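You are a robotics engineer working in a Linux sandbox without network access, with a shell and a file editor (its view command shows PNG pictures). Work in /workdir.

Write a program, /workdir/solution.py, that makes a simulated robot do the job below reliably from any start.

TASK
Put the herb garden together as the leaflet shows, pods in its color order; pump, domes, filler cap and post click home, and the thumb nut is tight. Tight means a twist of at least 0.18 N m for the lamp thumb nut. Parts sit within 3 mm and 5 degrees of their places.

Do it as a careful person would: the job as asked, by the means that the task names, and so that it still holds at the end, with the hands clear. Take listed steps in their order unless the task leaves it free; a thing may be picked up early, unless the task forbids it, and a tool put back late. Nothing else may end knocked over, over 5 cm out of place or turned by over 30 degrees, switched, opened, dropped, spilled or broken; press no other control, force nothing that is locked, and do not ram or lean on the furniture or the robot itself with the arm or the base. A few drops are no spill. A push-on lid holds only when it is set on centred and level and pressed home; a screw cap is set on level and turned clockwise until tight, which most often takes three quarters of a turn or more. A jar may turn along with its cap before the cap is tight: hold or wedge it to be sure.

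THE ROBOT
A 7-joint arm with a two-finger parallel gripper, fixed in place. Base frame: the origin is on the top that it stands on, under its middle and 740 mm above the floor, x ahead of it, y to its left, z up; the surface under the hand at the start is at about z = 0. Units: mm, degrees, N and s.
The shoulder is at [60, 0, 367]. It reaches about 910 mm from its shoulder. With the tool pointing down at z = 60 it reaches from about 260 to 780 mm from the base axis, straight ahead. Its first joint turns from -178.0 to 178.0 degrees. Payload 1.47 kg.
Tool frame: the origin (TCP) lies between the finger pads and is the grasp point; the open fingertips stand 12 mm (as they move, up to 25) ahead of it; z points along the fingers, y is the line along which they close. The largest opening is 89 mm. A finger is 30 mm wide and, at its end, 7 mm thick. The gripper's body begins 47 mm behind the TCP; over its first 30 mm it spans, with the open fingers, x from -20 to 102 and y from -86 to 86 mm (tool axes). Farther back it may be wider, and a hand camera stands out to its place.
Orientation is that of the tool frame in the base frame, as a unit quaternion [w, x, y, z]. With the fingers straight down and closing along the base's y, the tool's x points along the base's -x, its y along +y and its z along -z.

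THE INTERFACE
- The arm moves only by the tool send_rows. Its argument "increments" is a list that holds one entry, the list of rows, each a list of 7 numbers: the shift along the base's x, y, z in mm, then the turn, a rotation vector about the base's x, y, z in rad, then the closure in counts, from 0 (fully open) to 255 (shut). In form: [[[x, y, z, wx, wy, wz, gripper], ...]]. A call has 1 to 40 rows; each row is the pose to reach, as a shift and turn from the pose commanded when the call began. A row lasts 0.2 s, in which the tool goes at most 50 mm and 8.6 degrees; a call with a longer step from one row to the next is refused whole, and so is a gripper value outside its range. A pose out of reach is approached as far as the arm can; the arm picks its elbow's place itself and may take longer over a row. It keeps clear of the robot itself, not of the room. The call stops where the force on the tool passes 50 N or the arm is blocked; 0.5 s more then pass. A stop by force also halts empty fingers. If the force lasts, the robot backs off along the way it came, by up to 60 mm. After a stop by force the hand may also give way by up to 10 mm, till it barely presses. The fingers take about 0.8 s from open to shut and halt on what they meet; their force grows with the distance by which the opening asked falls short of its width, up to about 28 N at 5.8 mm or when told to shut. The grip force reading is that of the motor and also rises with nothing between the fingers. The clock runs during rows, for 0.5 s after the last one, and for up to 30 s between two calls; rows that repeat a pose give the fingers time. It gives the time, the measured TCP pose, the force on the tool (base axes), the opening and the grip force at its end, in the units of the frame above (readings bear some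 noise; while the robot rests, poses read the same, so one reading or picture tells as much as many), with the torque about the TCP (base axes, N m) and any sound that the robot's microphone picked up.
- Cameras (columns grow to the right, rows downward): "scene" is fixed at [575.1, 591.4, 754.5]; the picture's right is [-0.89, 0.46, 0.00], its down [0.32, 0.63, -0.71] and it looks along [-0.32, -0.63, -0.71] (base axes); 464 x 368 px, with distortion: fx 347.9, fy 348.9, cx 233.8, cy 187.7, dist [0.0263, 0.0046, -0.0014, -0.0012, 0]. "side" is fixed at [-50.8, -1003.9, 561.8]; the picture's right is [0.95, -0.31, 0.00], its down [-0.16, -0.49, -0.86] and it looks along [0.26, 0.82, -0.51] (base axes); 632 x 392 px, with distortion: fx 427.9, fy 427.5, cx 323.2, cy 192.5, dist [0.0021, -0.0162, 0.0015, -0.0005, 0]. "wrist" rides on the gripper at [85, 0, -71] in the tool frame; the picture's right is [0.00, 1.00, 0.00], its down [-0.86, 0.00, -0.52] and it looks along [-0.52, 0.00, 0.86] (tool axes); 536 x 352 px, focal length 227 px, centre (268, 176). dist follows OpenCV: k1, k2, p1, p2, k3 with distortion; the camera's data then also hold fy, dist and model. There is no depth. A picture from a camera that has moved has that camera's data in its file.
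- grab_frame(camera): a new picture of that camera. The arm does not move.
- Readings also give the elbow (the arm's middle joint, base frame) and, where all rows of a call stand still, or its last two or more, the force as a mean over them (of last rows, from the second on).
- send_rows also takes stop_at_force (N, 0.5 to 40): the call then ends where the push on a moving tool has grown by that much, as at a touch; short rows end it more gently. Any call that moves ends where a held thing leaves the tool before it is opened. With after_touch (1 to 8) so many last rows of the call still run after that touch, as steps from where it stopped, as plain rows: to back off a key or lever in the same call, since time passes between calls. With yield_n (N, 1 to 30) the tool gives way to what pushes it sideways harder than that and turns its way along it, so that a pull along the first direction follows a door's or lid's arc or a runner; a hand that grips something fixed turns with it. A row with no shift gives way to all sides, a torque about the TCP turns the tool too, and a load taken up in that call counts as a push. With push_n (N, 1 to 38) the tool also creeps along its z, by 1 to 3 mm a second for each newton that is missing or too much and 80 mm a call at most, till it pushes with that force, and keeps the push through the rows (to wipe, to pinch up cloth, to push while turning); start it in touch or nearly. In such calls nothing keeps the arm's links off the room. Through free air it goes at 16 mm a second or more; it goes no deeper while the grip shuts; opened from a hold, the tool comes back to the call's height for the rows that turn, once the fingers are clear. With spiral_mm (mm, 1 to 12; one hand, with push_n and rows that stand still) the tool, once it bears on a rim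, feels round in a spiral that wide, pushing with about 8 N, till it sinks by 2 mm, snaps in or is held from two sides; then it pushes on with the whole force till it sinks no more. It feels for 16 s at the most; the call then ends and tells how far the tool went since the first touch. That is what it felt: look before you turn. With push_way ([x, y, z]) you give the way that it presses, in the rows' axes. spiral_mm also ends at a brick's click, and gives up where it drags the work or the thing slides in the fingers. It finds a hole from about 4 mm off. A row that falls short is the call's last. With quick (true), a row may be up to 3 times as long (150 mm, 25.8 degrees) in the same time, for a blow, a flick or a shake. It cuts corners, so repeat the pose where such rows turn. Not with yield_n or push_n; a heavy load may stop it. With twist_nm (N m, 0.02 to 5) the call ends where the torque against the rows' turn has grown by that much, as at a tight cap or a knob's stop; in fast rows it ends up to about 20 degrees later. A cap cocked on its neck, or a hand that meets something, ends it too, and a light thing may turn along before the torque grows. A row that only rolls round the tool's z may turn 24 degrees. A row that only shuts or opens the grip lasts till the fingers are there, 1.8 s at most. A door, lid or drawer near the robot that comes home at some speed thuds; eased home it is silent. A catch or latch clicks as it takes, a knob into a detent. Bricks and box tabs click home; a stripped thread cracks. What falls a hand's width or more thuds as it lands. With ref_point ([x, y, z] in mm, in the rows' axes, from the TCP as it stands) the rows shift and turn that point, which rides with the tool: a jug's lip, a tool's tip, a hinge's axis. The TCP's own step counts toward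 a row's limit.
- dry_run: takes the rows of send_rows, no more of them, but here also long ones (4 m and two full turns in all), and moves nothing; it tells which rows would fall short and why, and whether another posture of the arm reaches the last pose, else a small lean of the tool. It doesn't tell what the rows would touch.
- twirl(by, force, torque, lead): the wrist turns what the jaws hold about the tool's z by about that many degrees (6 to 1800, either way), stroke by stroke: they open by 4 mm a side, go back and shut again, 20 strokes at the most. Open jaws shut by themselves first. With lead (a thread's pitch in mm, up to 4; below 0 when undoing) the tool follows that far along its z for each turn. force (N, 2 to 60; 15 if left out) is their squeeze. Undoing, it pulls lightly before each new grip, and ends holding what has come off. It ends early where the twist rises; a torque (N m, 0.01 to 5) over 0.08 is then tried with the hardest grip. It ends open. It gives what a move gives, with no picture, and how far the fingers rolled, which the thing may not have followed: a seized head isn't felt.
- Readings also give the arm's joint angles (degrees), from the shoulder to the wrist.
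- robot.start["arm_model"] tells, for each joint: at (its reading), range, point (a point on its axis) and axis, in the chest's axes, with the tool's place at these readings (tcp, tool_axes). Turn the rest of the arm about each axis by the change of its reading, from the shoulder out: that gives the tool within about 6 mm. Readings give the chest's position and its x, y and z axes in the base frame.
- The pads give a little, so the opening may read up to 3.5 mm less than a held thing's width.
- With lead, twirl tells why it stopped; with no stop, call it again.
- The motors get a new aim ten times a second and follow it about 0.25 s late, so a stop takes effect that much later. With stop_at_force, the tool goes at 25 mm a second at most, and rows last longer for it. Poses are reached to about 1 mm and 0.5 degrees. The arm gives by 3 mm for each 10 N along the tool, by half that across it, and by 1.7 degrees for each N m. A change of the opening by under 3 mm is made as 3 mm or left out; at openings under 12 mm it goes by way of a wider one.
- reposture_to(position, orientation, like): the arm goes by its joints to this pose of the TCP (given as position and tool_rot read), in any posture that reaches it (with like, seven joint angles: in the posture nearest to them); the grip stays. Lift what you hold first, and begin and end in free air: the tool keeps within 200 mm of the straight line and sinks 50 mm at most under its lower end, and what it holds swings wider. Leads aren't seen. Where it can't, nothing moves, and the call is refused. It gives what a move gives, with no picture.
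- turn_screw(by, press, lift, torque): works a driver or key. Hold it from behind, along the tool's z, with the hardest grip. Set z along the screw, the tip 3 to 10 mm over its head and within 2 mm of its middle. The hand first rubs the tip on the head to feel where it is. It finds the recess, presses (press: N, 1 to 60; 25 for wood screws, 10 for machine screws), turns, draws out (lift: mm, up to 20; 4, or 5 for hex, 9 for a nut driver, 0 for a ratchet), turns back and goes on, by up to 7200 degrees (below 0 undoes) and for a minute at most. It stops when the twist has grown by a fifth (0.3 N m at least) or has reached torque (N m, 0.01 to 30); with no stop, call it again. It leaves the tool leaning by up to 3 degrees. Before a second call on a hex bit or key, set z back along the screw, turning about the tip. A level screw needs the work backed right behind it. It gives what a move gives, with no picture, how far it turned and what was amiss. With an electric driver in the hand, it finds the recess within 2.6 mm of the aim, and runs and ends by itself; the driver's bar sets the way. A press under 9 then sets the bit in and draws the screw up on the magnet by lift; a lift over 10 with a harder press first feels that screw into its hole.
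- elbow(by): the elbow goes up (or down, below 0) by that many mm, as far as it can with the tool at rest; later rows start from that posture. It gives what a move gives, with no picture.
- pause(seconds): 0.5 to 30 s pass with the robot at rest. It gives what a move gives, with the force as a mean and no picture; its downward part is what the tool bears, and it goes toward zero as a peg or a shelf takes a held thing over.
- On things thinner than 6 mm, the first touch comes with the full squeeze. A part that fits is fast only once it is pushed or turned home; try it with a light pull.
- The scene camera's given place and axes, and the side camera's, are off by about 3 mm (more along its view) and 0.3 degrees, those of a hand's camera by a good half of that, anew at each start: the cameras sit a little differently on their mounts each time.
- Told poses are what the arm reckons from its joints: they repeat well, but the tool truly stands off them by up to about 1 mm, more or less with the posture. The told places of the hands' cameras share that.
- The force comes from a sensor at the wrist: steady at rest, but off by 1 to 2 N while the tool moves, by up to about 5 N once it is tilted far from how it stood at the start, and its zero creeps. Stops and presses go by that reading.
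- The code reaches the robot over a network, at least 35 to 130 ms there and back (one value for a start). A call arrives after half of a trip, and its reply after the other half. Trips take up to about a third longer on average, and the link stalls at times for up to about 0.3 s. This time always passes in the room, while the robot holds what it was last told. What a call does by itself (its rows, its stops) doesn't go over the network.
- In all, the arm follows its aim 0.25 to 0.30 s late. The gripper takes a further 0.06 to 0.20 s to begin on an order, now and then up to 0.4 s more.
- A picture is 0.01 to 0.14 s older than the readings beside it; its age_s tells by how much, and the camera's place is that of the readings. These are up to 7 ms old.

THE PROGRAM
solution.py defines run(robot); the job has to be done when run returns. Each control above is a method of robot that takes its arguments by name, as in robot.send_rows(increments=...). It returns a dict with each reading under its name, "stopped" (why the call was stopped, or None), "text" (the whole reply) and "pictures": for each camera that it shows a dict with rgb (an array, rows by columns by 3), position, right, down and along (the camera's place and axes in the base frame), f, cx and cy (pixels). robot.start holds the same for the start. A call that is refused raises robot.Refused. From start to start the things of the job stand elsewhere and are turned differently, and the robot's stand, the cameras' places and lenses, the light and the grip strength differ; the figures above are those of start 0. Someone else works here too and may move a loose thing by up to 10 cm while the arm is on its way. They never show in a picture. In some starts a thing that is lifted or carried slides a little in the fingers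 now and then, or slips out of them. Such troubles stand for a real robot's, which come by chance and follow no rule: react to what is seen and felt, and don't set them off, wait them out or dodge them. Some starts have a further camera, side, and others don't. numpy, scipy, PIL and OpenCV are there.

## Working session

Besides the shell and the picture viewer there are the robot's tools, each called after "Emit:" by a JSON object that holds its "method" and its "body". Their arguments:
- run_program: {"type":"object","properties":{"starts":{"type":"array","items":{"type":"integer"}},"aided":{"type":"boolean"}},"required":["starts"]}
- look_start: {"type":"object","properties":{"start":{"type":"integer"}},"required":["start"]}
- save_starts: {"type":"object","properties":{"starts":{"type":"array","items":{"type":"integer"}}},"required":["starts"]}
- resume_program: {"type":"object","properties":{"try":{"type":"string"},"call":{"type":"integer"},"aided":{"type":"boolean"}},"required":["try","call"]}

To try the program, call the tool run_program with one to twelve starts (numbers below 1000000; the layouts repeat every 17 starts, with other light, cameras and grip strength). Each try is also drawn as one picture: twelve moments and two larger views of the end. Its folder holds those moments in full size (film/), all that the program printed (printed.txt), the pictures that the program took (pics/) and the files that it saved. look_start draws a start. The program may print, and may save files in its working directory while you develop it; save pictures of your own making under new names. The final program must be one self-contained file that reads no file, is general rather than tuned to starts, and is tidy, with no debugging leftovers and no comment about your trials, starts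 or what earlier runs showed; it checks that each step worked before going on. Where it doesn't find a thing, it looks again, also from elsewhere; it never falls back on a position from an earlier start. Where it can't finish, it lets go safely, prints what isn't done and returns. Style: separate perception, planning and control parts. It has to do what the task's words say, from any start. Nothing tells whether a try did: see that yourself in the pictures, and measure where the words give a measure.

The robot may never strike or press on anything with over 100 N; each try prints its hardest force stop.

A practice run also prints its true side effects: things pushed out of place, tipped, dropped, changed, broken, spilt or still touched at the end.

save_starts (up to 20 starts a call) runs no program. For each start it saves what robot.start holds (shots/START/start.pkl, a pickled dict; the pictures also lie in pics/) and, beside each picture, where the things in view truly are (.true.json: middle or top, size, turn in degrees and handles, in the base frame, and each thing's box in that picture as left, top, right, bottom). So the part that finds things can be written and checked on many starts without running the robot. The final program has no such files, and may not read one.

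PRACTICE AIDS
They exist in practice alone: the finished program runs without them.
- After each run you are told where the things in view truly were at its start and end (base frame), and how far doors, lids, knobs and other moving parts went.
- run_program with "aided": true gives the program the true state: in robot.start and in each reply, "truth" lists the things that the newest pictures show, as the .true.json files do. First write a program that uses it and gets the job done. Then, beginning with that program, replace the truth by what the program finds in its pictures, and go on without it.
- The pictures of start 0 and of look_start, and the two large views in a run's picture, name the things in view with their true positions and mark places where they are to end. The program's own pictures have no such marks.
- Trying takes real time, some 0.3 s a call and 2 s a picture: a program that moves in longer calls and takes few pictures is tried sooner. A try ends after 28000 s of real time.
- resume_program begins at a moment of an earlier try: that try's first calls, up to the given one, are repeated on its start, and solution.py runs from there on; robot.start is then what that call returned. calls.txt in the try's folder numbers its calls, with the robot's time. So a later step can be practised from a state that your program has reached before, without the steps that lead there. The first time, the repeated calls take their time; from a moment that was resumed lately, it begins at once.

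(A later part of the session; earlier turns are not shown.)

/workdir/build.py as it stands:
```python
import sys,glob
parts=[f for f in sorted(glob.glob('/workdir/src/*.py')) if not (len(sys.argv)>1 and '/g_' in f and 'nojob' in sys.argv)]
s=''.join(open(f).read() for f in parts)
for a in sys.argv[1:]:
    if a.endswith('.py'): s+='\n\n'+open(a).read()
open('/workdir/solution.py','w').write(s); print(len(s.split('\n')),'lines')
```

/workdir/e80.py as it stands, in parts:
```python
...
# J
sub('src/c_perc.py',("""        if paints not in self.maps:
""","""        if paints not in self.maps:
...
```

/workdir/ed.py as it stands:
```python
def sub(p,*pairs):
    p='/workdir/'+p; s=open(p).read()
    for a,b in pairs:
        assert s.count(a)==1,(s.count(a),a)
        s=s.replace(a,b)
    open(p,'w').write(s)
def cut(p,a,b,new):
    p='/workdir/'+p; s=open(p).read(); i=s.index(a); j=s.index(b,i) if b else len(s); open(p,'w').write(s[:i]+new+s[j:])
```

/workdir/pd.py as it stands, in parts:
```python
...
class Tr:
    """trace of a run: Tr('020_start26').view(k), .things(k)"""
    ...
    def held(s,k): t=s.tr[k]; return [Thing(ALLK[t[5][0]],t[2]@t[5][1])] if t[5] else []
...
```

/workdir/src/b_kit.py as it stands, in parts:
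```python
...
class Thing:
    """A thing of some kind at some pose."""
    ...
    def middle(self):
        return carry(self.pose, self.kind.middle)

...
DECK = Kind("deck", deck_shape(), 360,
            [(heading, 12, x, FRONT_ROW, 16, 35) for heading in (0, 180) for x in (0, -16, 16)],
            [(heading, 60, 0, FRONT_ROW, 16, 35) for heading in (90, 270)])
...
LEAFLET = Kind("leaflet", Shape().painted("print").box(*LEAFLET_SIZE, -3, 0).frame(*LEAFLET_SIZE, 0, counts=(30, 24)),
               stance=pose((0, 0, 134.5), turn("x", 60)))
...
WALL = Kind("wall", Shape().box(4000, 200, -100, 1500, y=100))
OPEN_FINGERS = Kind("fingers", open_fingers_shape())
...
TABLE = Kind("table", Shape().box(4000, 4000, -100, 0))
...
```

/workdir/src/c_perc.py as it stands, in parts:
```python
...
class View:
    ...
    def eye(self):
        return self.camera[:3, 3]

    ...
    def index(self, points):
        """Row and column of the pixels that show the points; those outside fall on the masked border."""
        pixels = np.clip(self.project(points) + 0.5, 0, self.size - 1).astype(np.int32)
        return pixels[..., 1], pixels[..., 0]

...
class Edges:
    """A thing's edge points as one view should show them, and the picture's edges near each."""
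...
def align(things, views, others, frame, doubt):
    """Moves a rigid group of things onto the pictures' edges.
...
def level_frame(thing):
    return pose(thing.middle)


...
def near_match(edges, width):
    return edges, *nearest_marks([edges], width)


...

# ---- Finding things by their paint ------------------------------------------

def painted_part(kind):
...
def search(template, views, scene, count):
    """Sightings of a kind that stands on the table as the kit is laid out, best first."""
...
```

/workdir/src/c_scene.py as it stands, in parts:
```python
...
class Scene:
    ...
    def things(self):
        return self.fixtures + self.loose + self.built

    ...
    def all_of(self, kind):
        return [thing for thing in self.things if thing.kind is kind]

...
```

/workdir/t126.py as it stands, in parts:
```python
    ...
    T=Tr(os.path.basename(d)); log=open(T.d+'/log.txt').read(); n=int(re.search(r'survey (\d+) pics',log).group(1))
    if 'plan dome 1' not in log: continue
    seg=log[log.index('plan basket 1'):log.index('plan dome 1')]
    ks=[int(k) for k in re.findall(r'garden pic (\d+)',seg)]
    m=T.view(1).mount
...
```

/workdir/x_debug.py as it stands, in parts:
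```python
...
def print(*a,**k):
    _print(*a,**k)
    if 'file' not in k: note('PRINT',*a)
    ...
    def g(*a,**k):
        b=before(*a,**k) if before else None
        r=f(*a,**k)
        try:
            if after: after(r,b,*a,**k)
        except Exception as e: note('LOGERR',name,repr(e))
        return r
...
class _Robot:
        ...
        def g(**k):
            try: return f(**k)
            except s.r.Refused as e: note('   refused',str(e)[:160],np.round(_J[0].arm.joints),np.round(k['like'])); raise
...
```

```bash
cd /workdir && cat src/f_ctrl.py src/x_debug.py 2>/dev/null; cat x_debug.py
```

```text
# =============================================================================
# 4. Control
# =============================================================================

class Trouble(Exception):
    """A step went otherwise than planned; the job looks again and tries anew."""


class Dropped(Trouble):
    """The part has left the fingers."""


def counts_for(opening):
    """The gripper's closure for an opening."""
    return float(np.interp(opening, (0, 19.6, 36.4, 88.8), (255, 200, 150, 0)))


def stiffness_at(tool):
    """About how hard (N for each mm) the arm presses down; it is much stiffer near its base."""
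    return float(np.clip(3.3 * (420 / np.linalg.norm(tool[:2, 3] - SHOULDER[:2])) ** 2, 2.5, 25))


class Arm:
    """The robot's calls, with the readings of the last one."""

    def __init__(self, robot):
        self.robot, self.mount = robot, Mount()
        self.closure = 0.0
        self.held_width = None      # the opening at which a part is held
        self.sounds = []
        self._read(robot.start)

    def _read(self, reply):
        w, x, y, z = reply["tool_rot"]
        self.tool = pose(reply["position"], Rotation.from_quat([x, y, z, w]).as_matrix())
        self.joints = np.array(reply["joint angles"])
        self.opening = reply["gripper_width"]
        self.force, self.stopped = np.array(reply["force"]), reply.get("stopped")
        if reply.get("heard"):
            self.sounds.append(str(reply["heard"]))
        if self.held_width is not None and self.opening < self.held_width - 2:
            self.held_width = None
            raise Dropped("the part has left the fingers")

    def _call(self, name, **arguments):
        try:
            reply = getattr(self.robot, name)(**arguments)
        except self.robot.Refused as refusal:
            raise Trouble(f"the robot refused a move ({refusal})") from None
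        self._read(reply)

    @property
    def clicked(self):
        return any("snap" in sound or "click" in sound for sound in self.sounds)

    def above(self, tool):
        return self.tool[2, 3] - tool[2, 3]

    def picture(self):
        return self.robot.grab_frame(camera="wrist")["pictures"]["wrist"], self.tool, self.opening

    def look(self):
        return View(*self.picture(), self.mount)

    def _rows(self, tools, **options):
        back = self.tool[:3, :3].T
        rows = [[*(tool[:3, 3] - self.tool[:3, 3]), *rotvec(tool[:3, :3] @ back), self.closure] for tool in tools]
        self._call("send_rows", increments=[np.array(rows).tolist()], **options)

    def follow(self, tools, **options):
        """Runs through poses, in as many calls as it takes; tells whether the last one was reached."""
        tools, misses = list(tools), 0
        while tools:
            tools[:1] = between(self.tool, tools[0], 48, 8.4)
            turns = np.array([np.linalg.norm(rotvec(tool[:3, :3] @ self.tool[:3, :3].T)) for tool in tools[:40]])
            count = int(np.argmax(np.r_[turns > 2.6, True]))
            self._rows(tools[:count], **options)
            missed = not close(self.tool, tools[count - 1], 6)
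            misses += missed
            if self.stopped or misses > 1 or not close(self.tool, tools[count - 1], 20):
                return False
            del tools[:count - missed]
        return True

    def glide(self, goal, step=20.0):
        """Goes straight to a pose, a step in each row."""
        if not self.follow(between(self.tool, goal, step)):
            raise Trouble(f"a straight move fell short ({self.stopped})")

    def settle(self, goal):
        """Takes out what is left between the tool and a pose nearby."""
        for _ in range(2):
            if not close(self.tool, goal, 0.35):
                self.glide(goal, 10)

    def feel(self, goal, force, step=4.0):
        """Goes straight to a pose, but stops at a touch; tells whether it got there. A stop counts as a touch
        once it has come twice at one place."""
        step = min(step, max(16 / stiffness_at(goal), 1.0))
        for _ in range(4):
            before = self.tool
            if self.follow(between(self.tool, goal, step), stop_at_force=force):
                return True
            if close(self.tool, goal, 1) or close(self.tool, before, 1.5) or "blocked" in str(self.stopped):
                break
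            step = min(step, 2.0) if close(self.tool, goal, 30) else step
        return close(self.tool, goal, 1)

    def shift(self, by, step=8.0):
        """Moves by an offset, whatever the tool is bearing on."""
        self._rows(between(self.tool, shifted(self.tool, by), step))

    def lean_on(self, force, **options):
        """Keeps a light push straight down for a moment."""
        self._rows([self.tool] * 8, push_n=force, push_way=[0, 0, -1], **options)

    def feel_round(self, unladen):
        """Feels round in a spiral for the hole that the held part has just missed."""
        self.lean_on(9, spiral_mm=5)
        bearing = self.force[2] - unladen[2]
        if bearing > 3:
            self.shift((bearing - 1.5) / stiffness_at(self.tool) * UP)

    def bear_down(self, force, depth, unladen):
        """Presses straight down in small steps, giving way sideways, until it has reached a force or a depth or
        something clicks; then it takes the push off again."""
        start, asked = self.tool[:3, 3], np.zeros(3)
        for _ in range(80):
            push, moved = self.force - unladen, self.tool[:3, 3] - start
            if self.clicked or push[2] > force - 1.5 or moved[2] < -depth:
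                break
            step = np.r_[0.1 * push[:2] - 0.5 * moved[:2], -min(7, force - push[2]) / stiffness_at(self.tool)]
            self.shift(step)
            asked += step
            if self.stopped:
                return
        if asked.any():
            self.shift(self.tool[:3, 3] - start - asked)

    def swing(self, joints):
        """Goes straight by the joints to a posture; where that is refused, rows trace the tool's way."""
        goal = forward(joints)[3]
        x, y, z, w = Rotation.from_matrix(goal[:3, :3]).as_quat().tolist()
        try:
            self._read(self.robot.reposture_to(position=goal[:3, 3].tolist(), orientation=[w, x, y, z],
                                               like=joints.tolist()))
        except self.robot.Refused:
            tools = [self.tool, *(forward(angles)[3] for angles in joint_line(self.joints, joints))]
            self.follow([tool for a, b in zip(tools, tools[1:]) for tool in between(a, b, 40, 8)])
        if self.stopped or not close(self.tool, goal, 8):
            raise Trouble(f"the arm fell short of its way ({self.stopped})")

    def set_jaws(self, opening):
        self.held_width = None
        closure = 0.0 if opening >= FULL_OPENING else counts_for(opening)
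        if closure != self.closure:
            self.closure = closure
            self._rows([self.tool])

    def grasp(self, grip, opening):
        """Shuts the jaws toward an opening, and makes sure that they have met what the grip is meant for."""
        self.set_jaws(opening)
        if not grip.least - 4.5 < self.opening < grip.width + 3.5:
            raise Trouble(f"the jaws shut to {self.opening:.0f} mm instead of {grip.width:.0f} mm")
        self.held_width = self.opening

    def twirl(self, degrees, torque, lead):
        """Turns what is between the jaws along its thread; tells whether the twist has risen to the torque."""
        self.held_width = None
        self._call("twirl", by=degrees, torque=torque, lead=lead)
        self.closure = counts_for(self.opening)
        return "twist" in str(self.stopped)
import pickle,time as _t
_log=open('log.txt','w',buffering=1); _T0=_t.time(); _N=[0,0.0]
def note(*a):
    with np.printoptions(precision=1,suppress=True,linewidth=200): _print('[%4.0f %4.0f]'%(_N[1],_t.time()-_T0),*a,file=_log)
_print=print
def print(*a,**k):
    _print(*a,**k)
    if 'file' not in k: note('PRINT',*a)
def _wrap(owner,name,after=None,before=None):
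    f=getattr(owner,name) if owner else globals()[name]
    def g(*a,**k):
        b=before(*a,**k) if before else None
        r=f(*a,**k)
        try:
            if after: after(r,b,*a,**k)
        except Exception as e: note('LOGERR',name,repr(e))
        return r
    setattr(owner,name,g) if owner else globals().__setitem__(name,g)
_TRUTH=[None]; _LAST=[None]; _FS=[]
def _rd(self,reply):
    _N[1]=reply['time']; _LAST[0]=reply; _FS.append(np.round(reply['force']).astype(int).tolist())
    if reply.get('heard') or (reply.get('stopped') and 'as was asked' not in reply['stopped']): note('   reply',reply.get('heard'),reply.get('stopped'),'w',reply['gripper_width'],np.round(reply['joint angles']) if 'blocked' in str(reply.get('stopped')) else '')
_wrap(Arm,'_read',before=_rd)
_TR=[]
def _pic(r,b,self): _N[0]+=1; _TR.append(('pic',_N[0],self.tool,self.opening,[(t.kind.name,t.pose) for t in (_J[0].scene.things if _J[0].scene else [])],_J[0].load and (_J[0].load.kind.name,_J[0].load.in_hand),self.mount.error,self.mount.balance,_TRUTH[0])); pickle.dump(_TR,open('trace.pkl','wb'))
def _picture(self):
    r=self.robot.grab_frame(camera='wrist'); _TRUTH[0]=r.get('truth'); return r['pictures']['wrist'],self.tool,self.opening
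Arm.picture=_picture
_wrap(Arm,'picture',_pic)
_J=[None]
_wrap(Job,'__init__',lambda r,b,self,robot:_J.__setitem__(0,self))
def _st(self): return 'z%.1f F%s w%.1f %s'%(self.tool[2,3],np.round(self.force),self.opening,(self.stopped or '')[16:34])
_wrap(Arm,'feel',lambda r,b,self,goal,*a,**k:note('  feel',r,'off',np.round(self.tool[:3,3]-goal[:3,3],1),_st(self)))
_wrap(Arm,'lean_on',lambda r,b,self,f,*a,**k:note('  push',f,k,'moved',np.round(self.tool[:3,3]-b,1),_st(self)),lambda self,*a,**k:self.tool[:3,3].copy())
_wrap(Arm,'grasp',lambda r,b,self,*a:note('  grasp',_st(self)))
_wrap(Arm,'twirl',lambda r,b,self,*a:note('  twirl',_st(self),np.round(self.joints),_LAST[0].get('fingers rolled'),_LAST[0].get('torque')))
_wrap(Arm,'swing',lambda r,b,self,j:np.abs(self.joints-j).max()>6 and note('  swing off',np.round(self.joints-j)))
def _sa(r,b,scene,thing,views,*a): note('  sight pic',_N[0],thing.kind.name,'m%.2f s%.2f n%d'%(r.match,r.fit.support,r.fit.count),'d',np.round(r.thing.middle-thing.middle,1)[:2],'%.1f'%wrap(yaw_of(r.thing.pose)-yaw_of(thing.pose)))
_wrap(None,'sight_again',_sa)
_AL=[None]
_wrap(None,'align',lambda r,b,things,*a:len(_AL)<2 and _AL.append(r))
def _mb(sc,base,*a,**k): del _AL[1:]; return (sc.built[0].pose,base.pose)
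_wrap(None,'measure_garden',lambda r,b,sc,base,p,*a,**k:note('  garden pic',_N[0],r,'s%.2f n%d'%(_AL[1].support,_AL[1].count),'tank',np.round(carry(sc.built[0].pose@inverse(b[0]),p)-p,1)[:2],'%.1f'%wrap(yaw_of(sc.built[0].pose)-yaw_of(b[0])),'base',np.round(carry(base.pose@inverse(b[1]),p)-p,1)[:2]),_mb)
def _fo(r,b,self,views):
    v=views[0]; d=v.tool@self.in_hand; e=v.tool@self.gripped
    note('  slide',np.round(d[:3,3]-e[:3,3],1),np.round(np.degrees(rotvec(d[:3,:3]@e[:3,:3].T)),1),'s%.2f n%d'%(_AL[-1].support,_AL[-1].count) if _AL[-1] else '')
_wrap(Load,'follow',_fo,lambda *a:_AL.__delitem__(slice(1,None)))
_wrap(None,'plan_step',lambda r,b,sc,step,parts:parts and note('plan',step.name,r and ('%.1f tilt %d at'%(r.strain,round(180-lean_of(r.grip.frame))),np.round(r.part.middle[:2]).tolist(),'' if r.target.is_seat else 'stage lean %d'%lean_of(r.target.pose),'lean %d'%lean_of(r.part.pose))))
def _sv(r,b,self):
    sc=self.scene; note('survey',_N[0],'pics lack',[k.name for k in sc.lacking()],[s.name for s in self.steps[6:10]],'mount',np.round(self.arm.mount.error,2).tolist())
    pickle.dump((sc.outline,[(t.kind.name,t.pose) for t in sc.things if t.kind in KIT]),open('scene.pkl','wb'))
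_wrap(Job,'survey',_sv)
_wrap(Job,'press',before=lambda self,step:note(' press',step.name))
_wrap(Job,'look_for',lambda r,b,self,k:note(' looked; lack',[k.name for k in self.scene.lacking()]),lambda self,k:note(' look_for',k.name,self.lost_at))
_wrap(Arm,'bear_down',lambda r,b,self,f,*a:note('  bear',f,'k%.1f'%stiffness_at(self.tool),'moved',np.round(self.tool[:3,3]-b,1),str(_FS).replace(' ','')),lambda self,*a:(_FS.clear(),self.tool[:3,3].copy())[1])
_wrap(None,'find_again',lambda r,b,sc,g,*a:note('  find_again',g[0].kind.name,r,np.round(g[0].middle-b,1)),lambda sc,g,*a:g[0].middle)
def _ga(r,b,self,c,rad,n):
    for s in r[:3]: note('   cand pic',_N[0],len(self.clues),'views',s.thing.kind.name,'m%.2f s%.2f'%(s.match,s.fit.support),np.round(s.thing.middle),'lean %d'%lean_of(s.thing.pose))
    _SK.append((_N[0],len(self.clues),self.kind.name,c,rad,[(s.match,s.fit.support,s.thing.pose) for s in r])); pickle.dump(_SK,open('seek.pkl','wb'))
_SK=[]
_wrap(Seeker,'sightings',_ga)
_wrap(Job,'touch_top',lambda r,b,self,step,*a:note('  top %.1f'%r,step.fast))
class _Robot:
    def __init__(s,r): s.r=r
    def __getattr__(s,n):
        f=getattr(s.r,n)
        if n!='reposture_to': return f
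        def g(**k):
            try: return f(**k)
            except s.r.Refused as e: note('   refused',str(e)[:160],np.round(_J[0].arm.joints),np.round(k['like'])); raise
        return g
_run=run
def run(robot):
    import traceback
    try: _run(_Robot(robot))
    except Exception: note('CRASH',traceback.format_exc()); _print('CRASH')
```

```bash
cd /workdir && cat src/c_scene.py
```

```text
# ---- The whole scene --------------------------------------------------------

def table_outline(views):
    """Corners of the wooden top that the views show."""
    step, line = 10.0, np.arange(-1100.0, 1100.0, 10.0)
    places = np.stack(np.meshgrid(line, line, [0.0]), axis=-1)[:, :, 0]
    wood, seen = np.zeros((2, len(line), len(line)))
    for view in views:
        index = view.index(places)
        wood += view.fit_of(("wood",))[index]
        seen += view.open[index]
    mask = cv2.morphologyEx((wood > 0.5 * seen).astype(np.uint8), cv2.MORPH_OPEN, np.ones((5, 5), np.uint8))
    patches = cv2.findContours(mask, cv2.RETR_EXTERNAL, cv2.CHAIN_APPROX_SIMPLE)[0]
    if not patches:
        return None
    largest = max(map(cv2.contourArea, patches))
    outline = np.vstack([patch for patch in patches if cv2.contourArea(patch) > 0.25 * largest])
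    return cv2.boxPoints(cv2.minAreaRect(outline)) * step + line[0]


def sides_of(corners):
    """Middle, inward normal and length of each side of a convex outline."""
    for a, b in zip(corners, np.roll(corners, 1, axis=0)):
        normal = unit(np.array([a[1] - b[1], b[0] - a[0]]))
        yield (a + b) / 2, normal * np.sign((corners.mean(axis=0) - a) @ normal), np.linalg.norm(b - a)


class Scene:
    """What is known of the table: the fixtures, the loose parts, and the parts that are built in."""

    def __init__(self, outline):
        self.outline = outline
        self.top, self.stand = Thing(TABLE, np.eye(4)), Thing(STAND, np.eye(4))
        long_sides = sorted(sides_of(outline), key=lambda side: -side[2])[:2]
        middle, normal, _ = max(long_sides, key=lambda side: -side[0] @ side[1])
        wall = Thing(WALL, upright(*(middle + 5 * normal), 0, np.degrees(np.arctan2(normal[0], -normal[1]))))
        self.fixtures, self.loose, self.built = [self.top, self.stand, wall], [], []
        self.shunned = []       # tool poses at which something has gone wrong

    @property
    def things(self):
        return self.fixtures + self.loose + self.built

    @property
    def blinds(self):
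        """The things that may hide others."""
        return [thing for thing in self.things if thing.kind not in (TABLE, WALL)]

    def without(self, part):
        """The scene less one part."""
        rest = copy.copy(self)
        rest.loose = [thing for thing in self.loose if thing is not part]
        rest.built = [thing for thing in self.built if thing is not part]
        return rest

    def all_of(self, kind):
        return [thing for thing in self.things if thing.kind is kind]

    def loose_of(self, kind):
        return [part for part in self.loose if part.kind is kind]

    def first(self, kind):
        return next(iter(self.all_of(kind)), None)

    def lacking(self, kinds=tuple(KIT)):
        return [kind for kind in kinds if len(self.all_of(kind)) < KIT[kind]]

    def add(self, thing):
        if thing.kind is TANK:
            self.built.insert(0, thing)
        else:
            (self.loose if thing.kind.bands else self.fixtures).append(thing)
        if thing.kind is LEAFLET:
            self.fixtures.append(Thing(LEAFLET_PROP, thing.pose @ inverse(LEAFLET.stance)))

    def on_table(self, places, margin=0.0):
        """Which places lie inside the table's outline by at least the margin."""
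        depths = [(places[:, :2] - middle) @ normal for middle, normal, _ in sides_of(self.outline)]
        return np.min(depths, axis=0) > margin

    def vacant(self, places):
        """Those of some places that lie on the table, and that no known thing stands on."""
        places = places[self.on_table(places, 5)]
        free = np.ones(len(places), bool)
        for thing in self.blinds:
            if thing.kind not in (RACK, HOLDER, *IN_HOLDER):
                near = free & (np.linalg.norm(places[:, :2] - thing.middle[:2], axis=1) < thing.kind.radius + 3)
                free[near] = thing.distance(places[near] + 8 * UP) > 3
        return places[free]


def credible(sighting):
    return sighting.match > 0.5 and sighting.fit.support > 0.3 and sighting.score > 1.08


def nearness(a, b):
    """Distance between two things; below 0 where they claim the same room."""
    return min(other.distance(carry(one.pose, one.kind.skin)).min() for one, other in ((a, b), (b, a)))


def gather(scene, kinds, views):
    """Looks for what the scene lacks of some kinds, standing on the table, and adds the most credible sightings."""
    sightings, added = [], []
    for kind in scene.lacking(kinds):
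        sightings += search(template_of(kind), views, scene, KIT[kind] - len(scene.all_of(kind)) + 3)
    for sighting in sorted(filter(credible, sightings), key=lambda sighting: -sighting.score):
        if scene.lacking([sighting.thing.kind]) and all(nearness(sighting.thing, thing) > -2 for thing in added):
            added.append(sighting.thing)
            scene.add(sighting.thing)


def best_of(kind, frames, views, others):
    """The one of some rough poses at which a kind lies best on the pictures' edges, with its support."""
    things = [Thing(kind, frame) for frame in frames]
    fits = [align([one], views_of(one, views), others, level_frame(one), level_doubt(one, 4, 5)) for one in things]
    return max(((fit.support, thing) for fit, thing in zip(fits, things)), key=lambda pair: pair[0], default=(0, None))


def find_rack(scene, views):
    """Finds the rack, which is as wooden as the table, by its row of dark holes."""
    holes = [hole.thing.pose[:2, 3] for hole in search(template_of(RACK_HOLE), views, scene, 14) if hole.score > 1]
    frames, pitch = [], RACK_PLACES[1] - RACK_PLACES[0]
    for a, b in itertools.combinations(holes, 2):
        if abs(np.linalg.norm(b - a) - pitch) < 4:
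            heading = np.degrees(np.arctan2(*(b - a)[::-1]))
            frames += [upright(*a, 0, heading) @ upright(-x, 0) for x in RACK_PLACES[:3]]
    support, rack = best_of(RACK, frames, views, scene.blinds)
    if support > 0.3:
        scene.add(rack)


def find_holder(scene, views):
    """Finds the gauge by its orange top, the post by its shiny top nearby, and the holder under the two."""
    best, found, post = 1.25, (), template_of(POST)
    for gauge in search(template_of(GAUGE), views, scene, 4)[:2]:
        frames = [gauge.thing.pose @ upright(0, 0, 0, yaw) @ inverse(IN_HOLDER[GAUGE]) for yaw in range(0, 360, 3)]
        places = np.array([frame[:3, 3] for frame in frames])
        matches = post.match(places, 0, post.sights(places, views, scene.blinds))
        frame = frames[matches.argmax()]
        group = [Thing(HOLDER, frame), Thing(POST, frame @ IN_HOLDER[POST]), gauge.thing]
        fit = align(group, views, scene.blinds, gauge.thing.pose, (1, 1, 0, 0, 0, 6))
        if gauge.score + matches.max() + fit.support > best:
            best, found = gauge.score + matches.max() + fit.support, group
    for thing in found:
        scene.add(thing)


def find_again(scene, group, views, held=()):
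    """Follows a rigid group of things that may have been shoved some way; tells whether the views show it."""
    others = [*(thing for thing in scene.blinds if thing not in group), *held]
    centre, best, motion = pose(group[0].middle), 0.33, None
    for (x, y, _), yaw in itertools.product(grid_of(np.zeros(3), 120, 40), (0, -20, 20)):
        start = centre @ upright(x, y, 0, yaw) @ inverse(centre)
        large = [Thing(thing.kind, start @ thing.pose) for thing in group if thing.kind.radius > 60]
        fit = align(large, views, others, level_frame(large[0]), (24, 24, 0, 0, 0, 11))
        if fit.count > 40 and fit.support > best:
            best, motion = fit.support, large[0].pose @ inverse(group[0].pose)
    for thing in group if motion is not None else ():
        thing.pose = motion @ thing.pose
    return motion is not None


def look_in_holder(scene, views):
    """Finds the gauge or the post back in the holder, wherever that has got to."""
    holder = scene.first(HOLDER)
    inside = [part for part in scene.loose if part.kind in IN_HOLDER and holder.distance(part.pose[None, :3, 3])[0] < 0]
    if find_again(scene, [holder, *inside], views):
        for kind in scene.lacking(IN_HOLDER):
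            sighting = sight_again(scene, Thing(kind, holder.pose @ IN_HOLDER[kind]), views, 2.0)
            if present(sighting):
                scene.add(sighting.thing)


def rest_on_rack(scene, part, views):
    """A part that stands in one of the rack's holes stands on the rack's floor."""
    for rack in scene.all_of(RACK):
        if part.pose[2, 3] < 1 and part.stands and rack.distance(part.pose[None, :3, 3] + 15 * UP)[0] < 0:
            part.pose = raised(part.pose, RACK_FLOOR)
            align([part], views_of(part, views), scene.blinds, level_frame(part), level_doubt(part, 5, 0))


def read_order(views, leaflet):
    """The pods' colours from left to right as the leaflet draws them, or None if they can't be made out."""
    shifts = grid_of(np.zeros(3), 7, 1.0)
    spots = carry(leaflet.pose, shifts[:, None, None] + LEAFLET_PODS[:, None] + grid_of(np.zeros(3), 2, 1.0))
    best, order = 0.45, None
    for view in views:
        index = view.index(spots)
        fits = {colour: view.fit_of((colour,))[index].mean(axis=2) for colour in POD_COLOURS}
        for colours in itertools.permutations(POD_COLOURS):
            each = np.array([fits[colour][:, place] for place, colour in enumerate(colours)])
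            score = (0.5 * each.mean(axis=0) + 0.5 * np.sort(each, axis=0)[1]).max()
            if score > best:
                best, order = score, colours
    return order


def read_table(scene, views, mount):
    """Adds to the scene what it lacks and the views show standing on the table. The camera is calibrated on the
    large things, some of which may only be made out after a first round."""
    for _ in range(2):
        gather(scene, LARGE, views)
        calibrate(mount, [thing for thing in scene.things if thing.kind in (TANK, DECK, LAMP)], views, scene.blinds)
    for leaflet in scene.all_of(LEAFLET):
        align([leaflet], views_of(leaflet, views), scene.blinds, level_frame(leaflet), level_doubt(leaflet, 8, 2))
    if scene.lacking([HOLDER]):
        find_holder(scene, views)
    known = list(scene.loose)
    gather(scene, SMALL, views)
    if scene.lacking([RACK]):
        find_rack(scene, views)
    for part in scene.loose:
        if part not in known:
            rest_on_rack(scene, part, views)


# ---- Measuring again from close by ------------------------------------------

@functools.lru_cache(maxsize=None)
def fine_skin(kind):
    """Points close together on a kind, and the paint of each; the mouths of holes have none."""
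    points, paints = kind.shape.skin(3.0)
    for x, y, radius, _ in kind.shape.bores:
        paints[np.hypot(points[:, 0] - x, points[:, 1] - y) < radius + 2] = None
    return points, paints


def paint_share(thing, views, others):
    """How much of what the views should show of a thing has its paints."""
    points, coats = fine_skin(thing.kind)
    every = len(points) // 1200 + 1
    points, coats, fits = carry(thing.pose, points[::every]), coats[::every], [np.zeros(1)]
    for view in views:
        shown = view.shows(points) & ~hidden_by([thing, *others], thing, points, view.eye)
        fits += [view.fit_of((coat,))[view.index(points[shown & (coats == coat)])] for coat in set(coats) - {None}]
    return float(np.concatenate(fits).mean())


def sight_again(scene, thing, views, shift=4.0):
    """A new sighting of a thing near the place where it is known to be."""
    others, seen = [other for other in scene.blinds if other is not thing], Thing(thing.kind, thing.pose)
    fit = align([seen], views, others, level_frame(seen), level_doubt(seen, shift, shift))
    return Sighting(seen, paint_share(seen, views, others), fit)


def present(sighting, plain=0.75):
    """Whether a sighting bears out that a thing is where it was thought to be. Where its paints match plainly,
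    fewer of its edges have to."""
    painted = sighting.match > 0.2 or sighting.thing.kind is POST
    return painted and sighting.fit.support > (0.3 if sighting.match > plain else 0.42)


def measure_garden(scene, base, point, views, held=(), shift=4.0):
    """Measures the built-in parts as one, then the base that takes the next part at a point. Tells whether the views
    bear out where they are. More than the expected shift is believed only where it fits much better."""
    others = [*(thing for thing in scene.blinds if thing not in scene.built), *held]
    group, shoved = ([Thing(thing.kind, thing.pose) for thing in scene.built] for _ in range(2))
    fit = align(group, views, others, pose(point), (shift, shift, 0, 0, 0, shift / 3))
    wide = align(shoved, views, others, pose(point), (12, 12, 0, 0, 0, 4))
    if wide.count > 60 and wide.support > max(fit.support + 0.08, 0.4):
        fit, group = wide, shoved
    if fit.support < 0.25 or fit.count < 20:
        return fit.count < 20
    for thing, seen in zip(scene.built, group):
        thing.pose = seen.pose
    if base is not scene.built[0]:
        align([base], views, others + scene.built, pose(point), (1, 1, 0, 0, 0, 0.4 if base.kind is DECK else 0))
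    return True


def locate_garden(scene, point, views):
    """Measures the garden near a point, and seeks it round about if it is not where it was."""
    if not measure_garden(scene, scene.built[0], point, views):
        find_again(scene, scene.built, views)


def lies_amiss(scene, deck, views):
    """Whether the views show the deck aslant, or shifted against the tank, whose socket stands out from under it."""
    others = [thing for thing in scene.blinds if thing not in scene.built]
    leaning, tank = Thing(DECK, deck.pose), Thing(TANK, scene.built[0].pose)
    align([leaning], views, others, level_frame(deck), (2, 2, 4, 5, 2, 1))
    fit = align([tank], views, [deck, *others], deck.pose, (12, 4, 0, 0, 0, 0.5))
    offset = np.linalg.norm((tank.pose - deck.pose)[:2, 3]) if fit.support > 0.55 and fit.count > 15 else 0.0
    return lean_of(leaning.pose) > 2.2 or offset > 4


def seated(scene, part, views):
    """Whether the views show a built-in part in its seat."""
    locate_garden(scene, part.middle, views)
    if part.kind is DECK and lies_amiss(scene, part, views):
        return False
    return present(sight_again(scene, part, views, 2.0))


class Load:
    """A part in the fingers: the pose at which it was gripped, and its edges as the camera saw them then."""

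    def __init__(self, part, grip, view, others):
        self.kind, self.grip, self.origin = part.kind, grip, part.pose
        self.attempts = self.refusals = 0       # how often it was offered to its seat, and could not be set down
        self.in_hand = self.gripped = inverse(view.tool) @ part.pose
        self.gripped[1, 3] -= (self.gripped @ grip.frame)[1, 3]
        seen = self.thing(view.tool)
        align([seen], [view], others, self._pads(view), (1.5, 0.5, 1.5, 0.5, 1.5, 0.5))
        self.likeness = likeness_of(seen, view, others)

    @staticmethod
    def _pads(view):
        """A frame between the pads whose y is the closing line and whose z points up."""
        closing = view.tool[:3, 1]
        across = unit(np.cross(closing, UP))
        return pose(carry(view.tool, (0, 0, 12)), np.c_[across, closing, np.cross(across, closing)])

    def thing(self, tool):
        return Thing(self.kind, tool @ self.in_hand)

    def follow(self, views):
        """Takes in how the part has slid since it was gripped. The more it would have had to move, and the less
        that goes with its weight, the better the views have to show it."""
        pads, views = inverse(views[0].tool) @ self._pads(views[0]), [view.from_tool() for view in views]
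        foot, offsets = self.gripped[:3, 3], carry(inverse(pads) @ self.gripped, self.kind.skin)
        swing = np.degrees(1.5 / np.hypot(offsets[:, 0], offsets[:, 2]).max())
        guesses = [(0, 0, (0.8, 0.4, 0.8, 0.3, swing, 0.3))]
        guesses += [(sink, 0, (0.8, 0.5, 5, 2 * swing + 2, swing, 0.3)) for sink in (4, 12, 19)]
        guesses += [(sink, pivot, (3, 0.5, 6, 1.5, 7, 0.3)) for sink in (0, 10) for pivot in (0, -13, 13)]
        best, slide = 0.25, np.eye(4)
        for sink, pivot, doubt in guesses:
            seen = Thing(self.likeness, pads @ nudge((0, 0, -sink, 0, pivot, 0)) @ inverse(pads))
            support = align([seen], views, [], pads, doubt).support
            x, y, z = (carry(seen.pose, foot) - foot) @ pads[:3, :3]
            score = support - 0.025 * np.hypot(x, y) - max(0.02 * z, -0.005 * z)
            if score > best:
                best, slide = score, seen.pose
        ray = unit(pads[:3, 3] - views[0].eye)      # a small slide along this line hardly shows, and is left out
        doubtful = np.clip((slide @ pads - pads)[:3, 3] @ ray, -1.2, 1.2) * ray
        self.in_hand = shifted(slide, -doubtful) @ self.gripped
```

```bash
cd /workdir && cat t119.py
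```

```text
# survey offline: python3 t119.py gain run...
exec(open('pd.py').read())
import re
def pics(T,gain):
    n=int(re.search(r'survey (\d+) pics',open(T.d+'/log.txt').read()).group(1)); out=[]
    for k in range(1,n+1):
        t=T.tr[k]
        if t[2][2,3]<300: continue
        f=T.files[k-1]; d=json.load(open(f[:-4]+'.json')); d['rgb']=np.clip(cv2.imread(f)[:,:,::-1]*gain,0,255).astype(np.uint8); out.append((d,t[2],t[3]))
    return out,n
def go(run,level):
    T=Tr(run); P,n=pics(T,1.0); m=Mount(); m.balance_on_wood([p[0] for p in P[:9]]); own=WOOD_LEVEL/m.balance[1]
    gain=level/own if level else 1.0
    P,n=pics(T,gain); m=Mount(); m.balance_on_wood([p[0] for p in P[:9]]); views=[View(*p,m) for p in P]
    sc=Scene(table_outline(views[:9])); t0=time.process_time(); read_table(sc,views,m)
    ref=[t for t in T.things(n+1) if t.kind in KIT]; off=[]
    for t in sc.things:
        if t.kind in KIT:
            d=min([np.linalg.norm(t.middle-r.middle) for r in ref if r.kind is t.kind]+[999])
            if d>2.5: off.append((t.kind.name,round(d),np.round(t.middle[:2]).tolist()))
    o=pickle.load(open(T.d+'/scene.pkl','rb'))[0]
    order=read_order(views,sc.first(LEAFLET)) if sc.first(LEAFLET) else None
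    print(run,len(P),'gain %.2f'%gain,np.round(m.balance.astype(float),2).tolist(),'lack',[k.name for k in sc.lacking()],'off',off,'outline %.0f'%max(np.linalg.norm(sc.outline-c,axis=1).min() for c in o),order and ''.join(c[0] for c in order),'%.0fs'%(time.process_time()-t0),flush=True)
    return sc,views
if __name__=='__main__':
  for run in sys.argv[2:]:
    for d in sorted(glob.glob(f'runs/{run}*')):
        if os.path.exists(d+'/trace.pkl'): go(os.path.basename(d),float(sys.argv[1]))
```

```bash
cd /workdir && python3 - <<'E'
from ed import sub
sub('src/c_perc.py',('''# ---- Finding things by their paint ------------------------------------------
''','''def heed_fingers(mount, views):
    """Moves the camera to within a millimetre of where the open fingers alone put it."""
    fitted = mount.error
    for width in (3, 2, 2, 1.2, 0.6):
        normal, pull = 0.01 * np.eye(3), np.zeros(3)
        for view in views:
            edges, offsets, weights = near_match(Edges(view, Thing(OPEN_FINGERS, view.tool), [], True), width)
            gains = -edges.gains(view.camera)[:, :3]
            normal, pull = normal + gains.T @ (gains * weights[:, None]), pull + gains.T @ (weights * offsets)
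        mount.error = mount.error + np.r_[np.linalg.solve(normal, pull), 0, 0, 0]
    change = mount.error - fitted
    mount.error = fitted + change * np.clip(1 - 0.8 / max(np.linalg.norm(change), 1e-6), 0, 1)


# ---- Finding things by their paint ------------------------------------------
'''))
sub('src/c_scene.py',('''    for leaflet in scene.all_of(LEAFLET):
        align([leaflet]''','''    heed_fingers(mount, views)
    for leaflet in scene.all_of(LEAFLET):
        align([leaflet]'''))
E
cat > t127.py <<'E'
import sys
A=sys.argv[1:]
exec(open('t119.py').read().split("if __name__")[0])
np.set_printoptions(precision=2)
for run in A:
  for d in sorted(glob.glob(f'runs/{run}*')):
    T=Tr(os.path.basename(d)); log=open(T.d+'/log.txt').read(); n=int(re.search(r'survey (\d+) pics',log).group(1))
    if 'plan dome 1' not in log: continue
    seg=log[log.index('plan basket 1'):log.index('plan dome 1')]
    ks=[int(k) for k in re.findall(r'garden pic (\d+)',seg)]
    m=T.view(1).mount
    sv=[T.view(k) for k in range(1,n+1) if T.tr[k][2][2,3]>300]; cv=[T.view(k) for k in ks]
    for v in sv+cv: v.mount=m
    def rep():
        out=[]
        for k,v in zip(ks,cv):
            th=T.things(k+1); g=[t for t in th if t.kind in (DECK,)]; oth=[t for t in th if t.kind not in (TABLE,WALL,DECK)]+T.held(k)
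            fit=align(g,[v],oth,level_frame(g[0]),(4,4,0,0,0,1.5)); out.append((*g[0].middle[:2],fit.support,fit.count))
        out=np.array(out); ok=out[:,3]>40
        return np.hypot(*out[ok,:2].std(0)),out[ok,2].mean()
    a=rep(); e0=m.error.copy(); heed_fingers(m,sv); b=rep()
    print(d[5:],(m.error-e0)[:3],'sd %.2f %.2f sup %.2f %.2f'%(a[0],b[0],a[1],b[1]),flush=True)
E
python3 build.py x_debug.py; (OMP_NUM_THREADS=1 timeout 500 python3 t127.py 050 > a.log 2>&1 &) ; OMP_NUM_THREADS=1 timeout 500 python3 t127.py 048 045; cat a.log
```

```text
3059 lines
048_start223 [0. 0. 0.] sd 1.21 1.21 sup 0.60 0.60
048_start224 [0. 0. 0.] sd 0.51 0.51 sup 0.74 0.74
048_start225 [0. 0. 0.] sd 0.31 0.31 sup 0.76 0.76
048_start226 [0. 0. 0.] sd 0.52 0.52 sup 0.76 0.76
048_start227 [-0.01  0.    0.12] sd 0.38 0.36 sup 0.76 0.77
048_start228 [0. 0. 0.] sd 0.59 0.59 sup 0.76 0.76
048_start230 [-0.01 -0.01  0.11] sd 0.44 0.43 sup 0.78 0.78
048_start234 [0. 0. 0.] sd 0.40 0.40 sup 0.79 0.79
045_start216 [0. 0. 0.] sd 0.40 0.40 sup 0.73 0.73
045_start217 [-0.79 -1.1  -0.45] sd 1.91 0.72 sup 0.72 0.70
045_start218 [0. 0. 0.] sd 0.55 0.55 sup 0.71 0.71
045_start219 [0. 0. 0.] sd 0.60 0.60 sup 0.68 0.68
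045_start220 [0. 0. 0.] sd 0.51 0.51 sup 0.78 0.78
045_start221 [0. 0. 0.] sd 0.43 0.43 sup 0.79 0.79
045_start222 [0. 0. 0.] sd 0.47 0.47 sup 0.81 0.81
045_start229 [0. 0. 0.] sd 0.36 0.36 sup 0.80 0.80
050_start231 [ 0.   -0.03  0.12] sd 0.40 0.39 sup 0.82 0.83
050_start232 [0. 0. 0.] sd 0.36 0.36 sup 0.73 0.73
050_start233 [0. 0. 0.] sd 0.45 0.45 sup 0.76 0.76
050_start235 [0. 0. 0.] sd 0.57 0.57 sup 0.68 0.68
050_start236 [0. 0. 0.] sd 0.42 0.42 sup 0.75 0.75
050_start237 [0. 0. 0.] sd 0.34 0.34 sup 0.78 0.78
050_start238 [-0.38 -0.04  1.31] sd 1.26 0.88 sup 0.57 0.67
```

```bash
cd /workdir && cp -r src backup/src_051 && OMP_NUM_THREADS=1 timeout 550 python3 mock.py 16 | tail -5
```

```text
The herb garden is put together.
```

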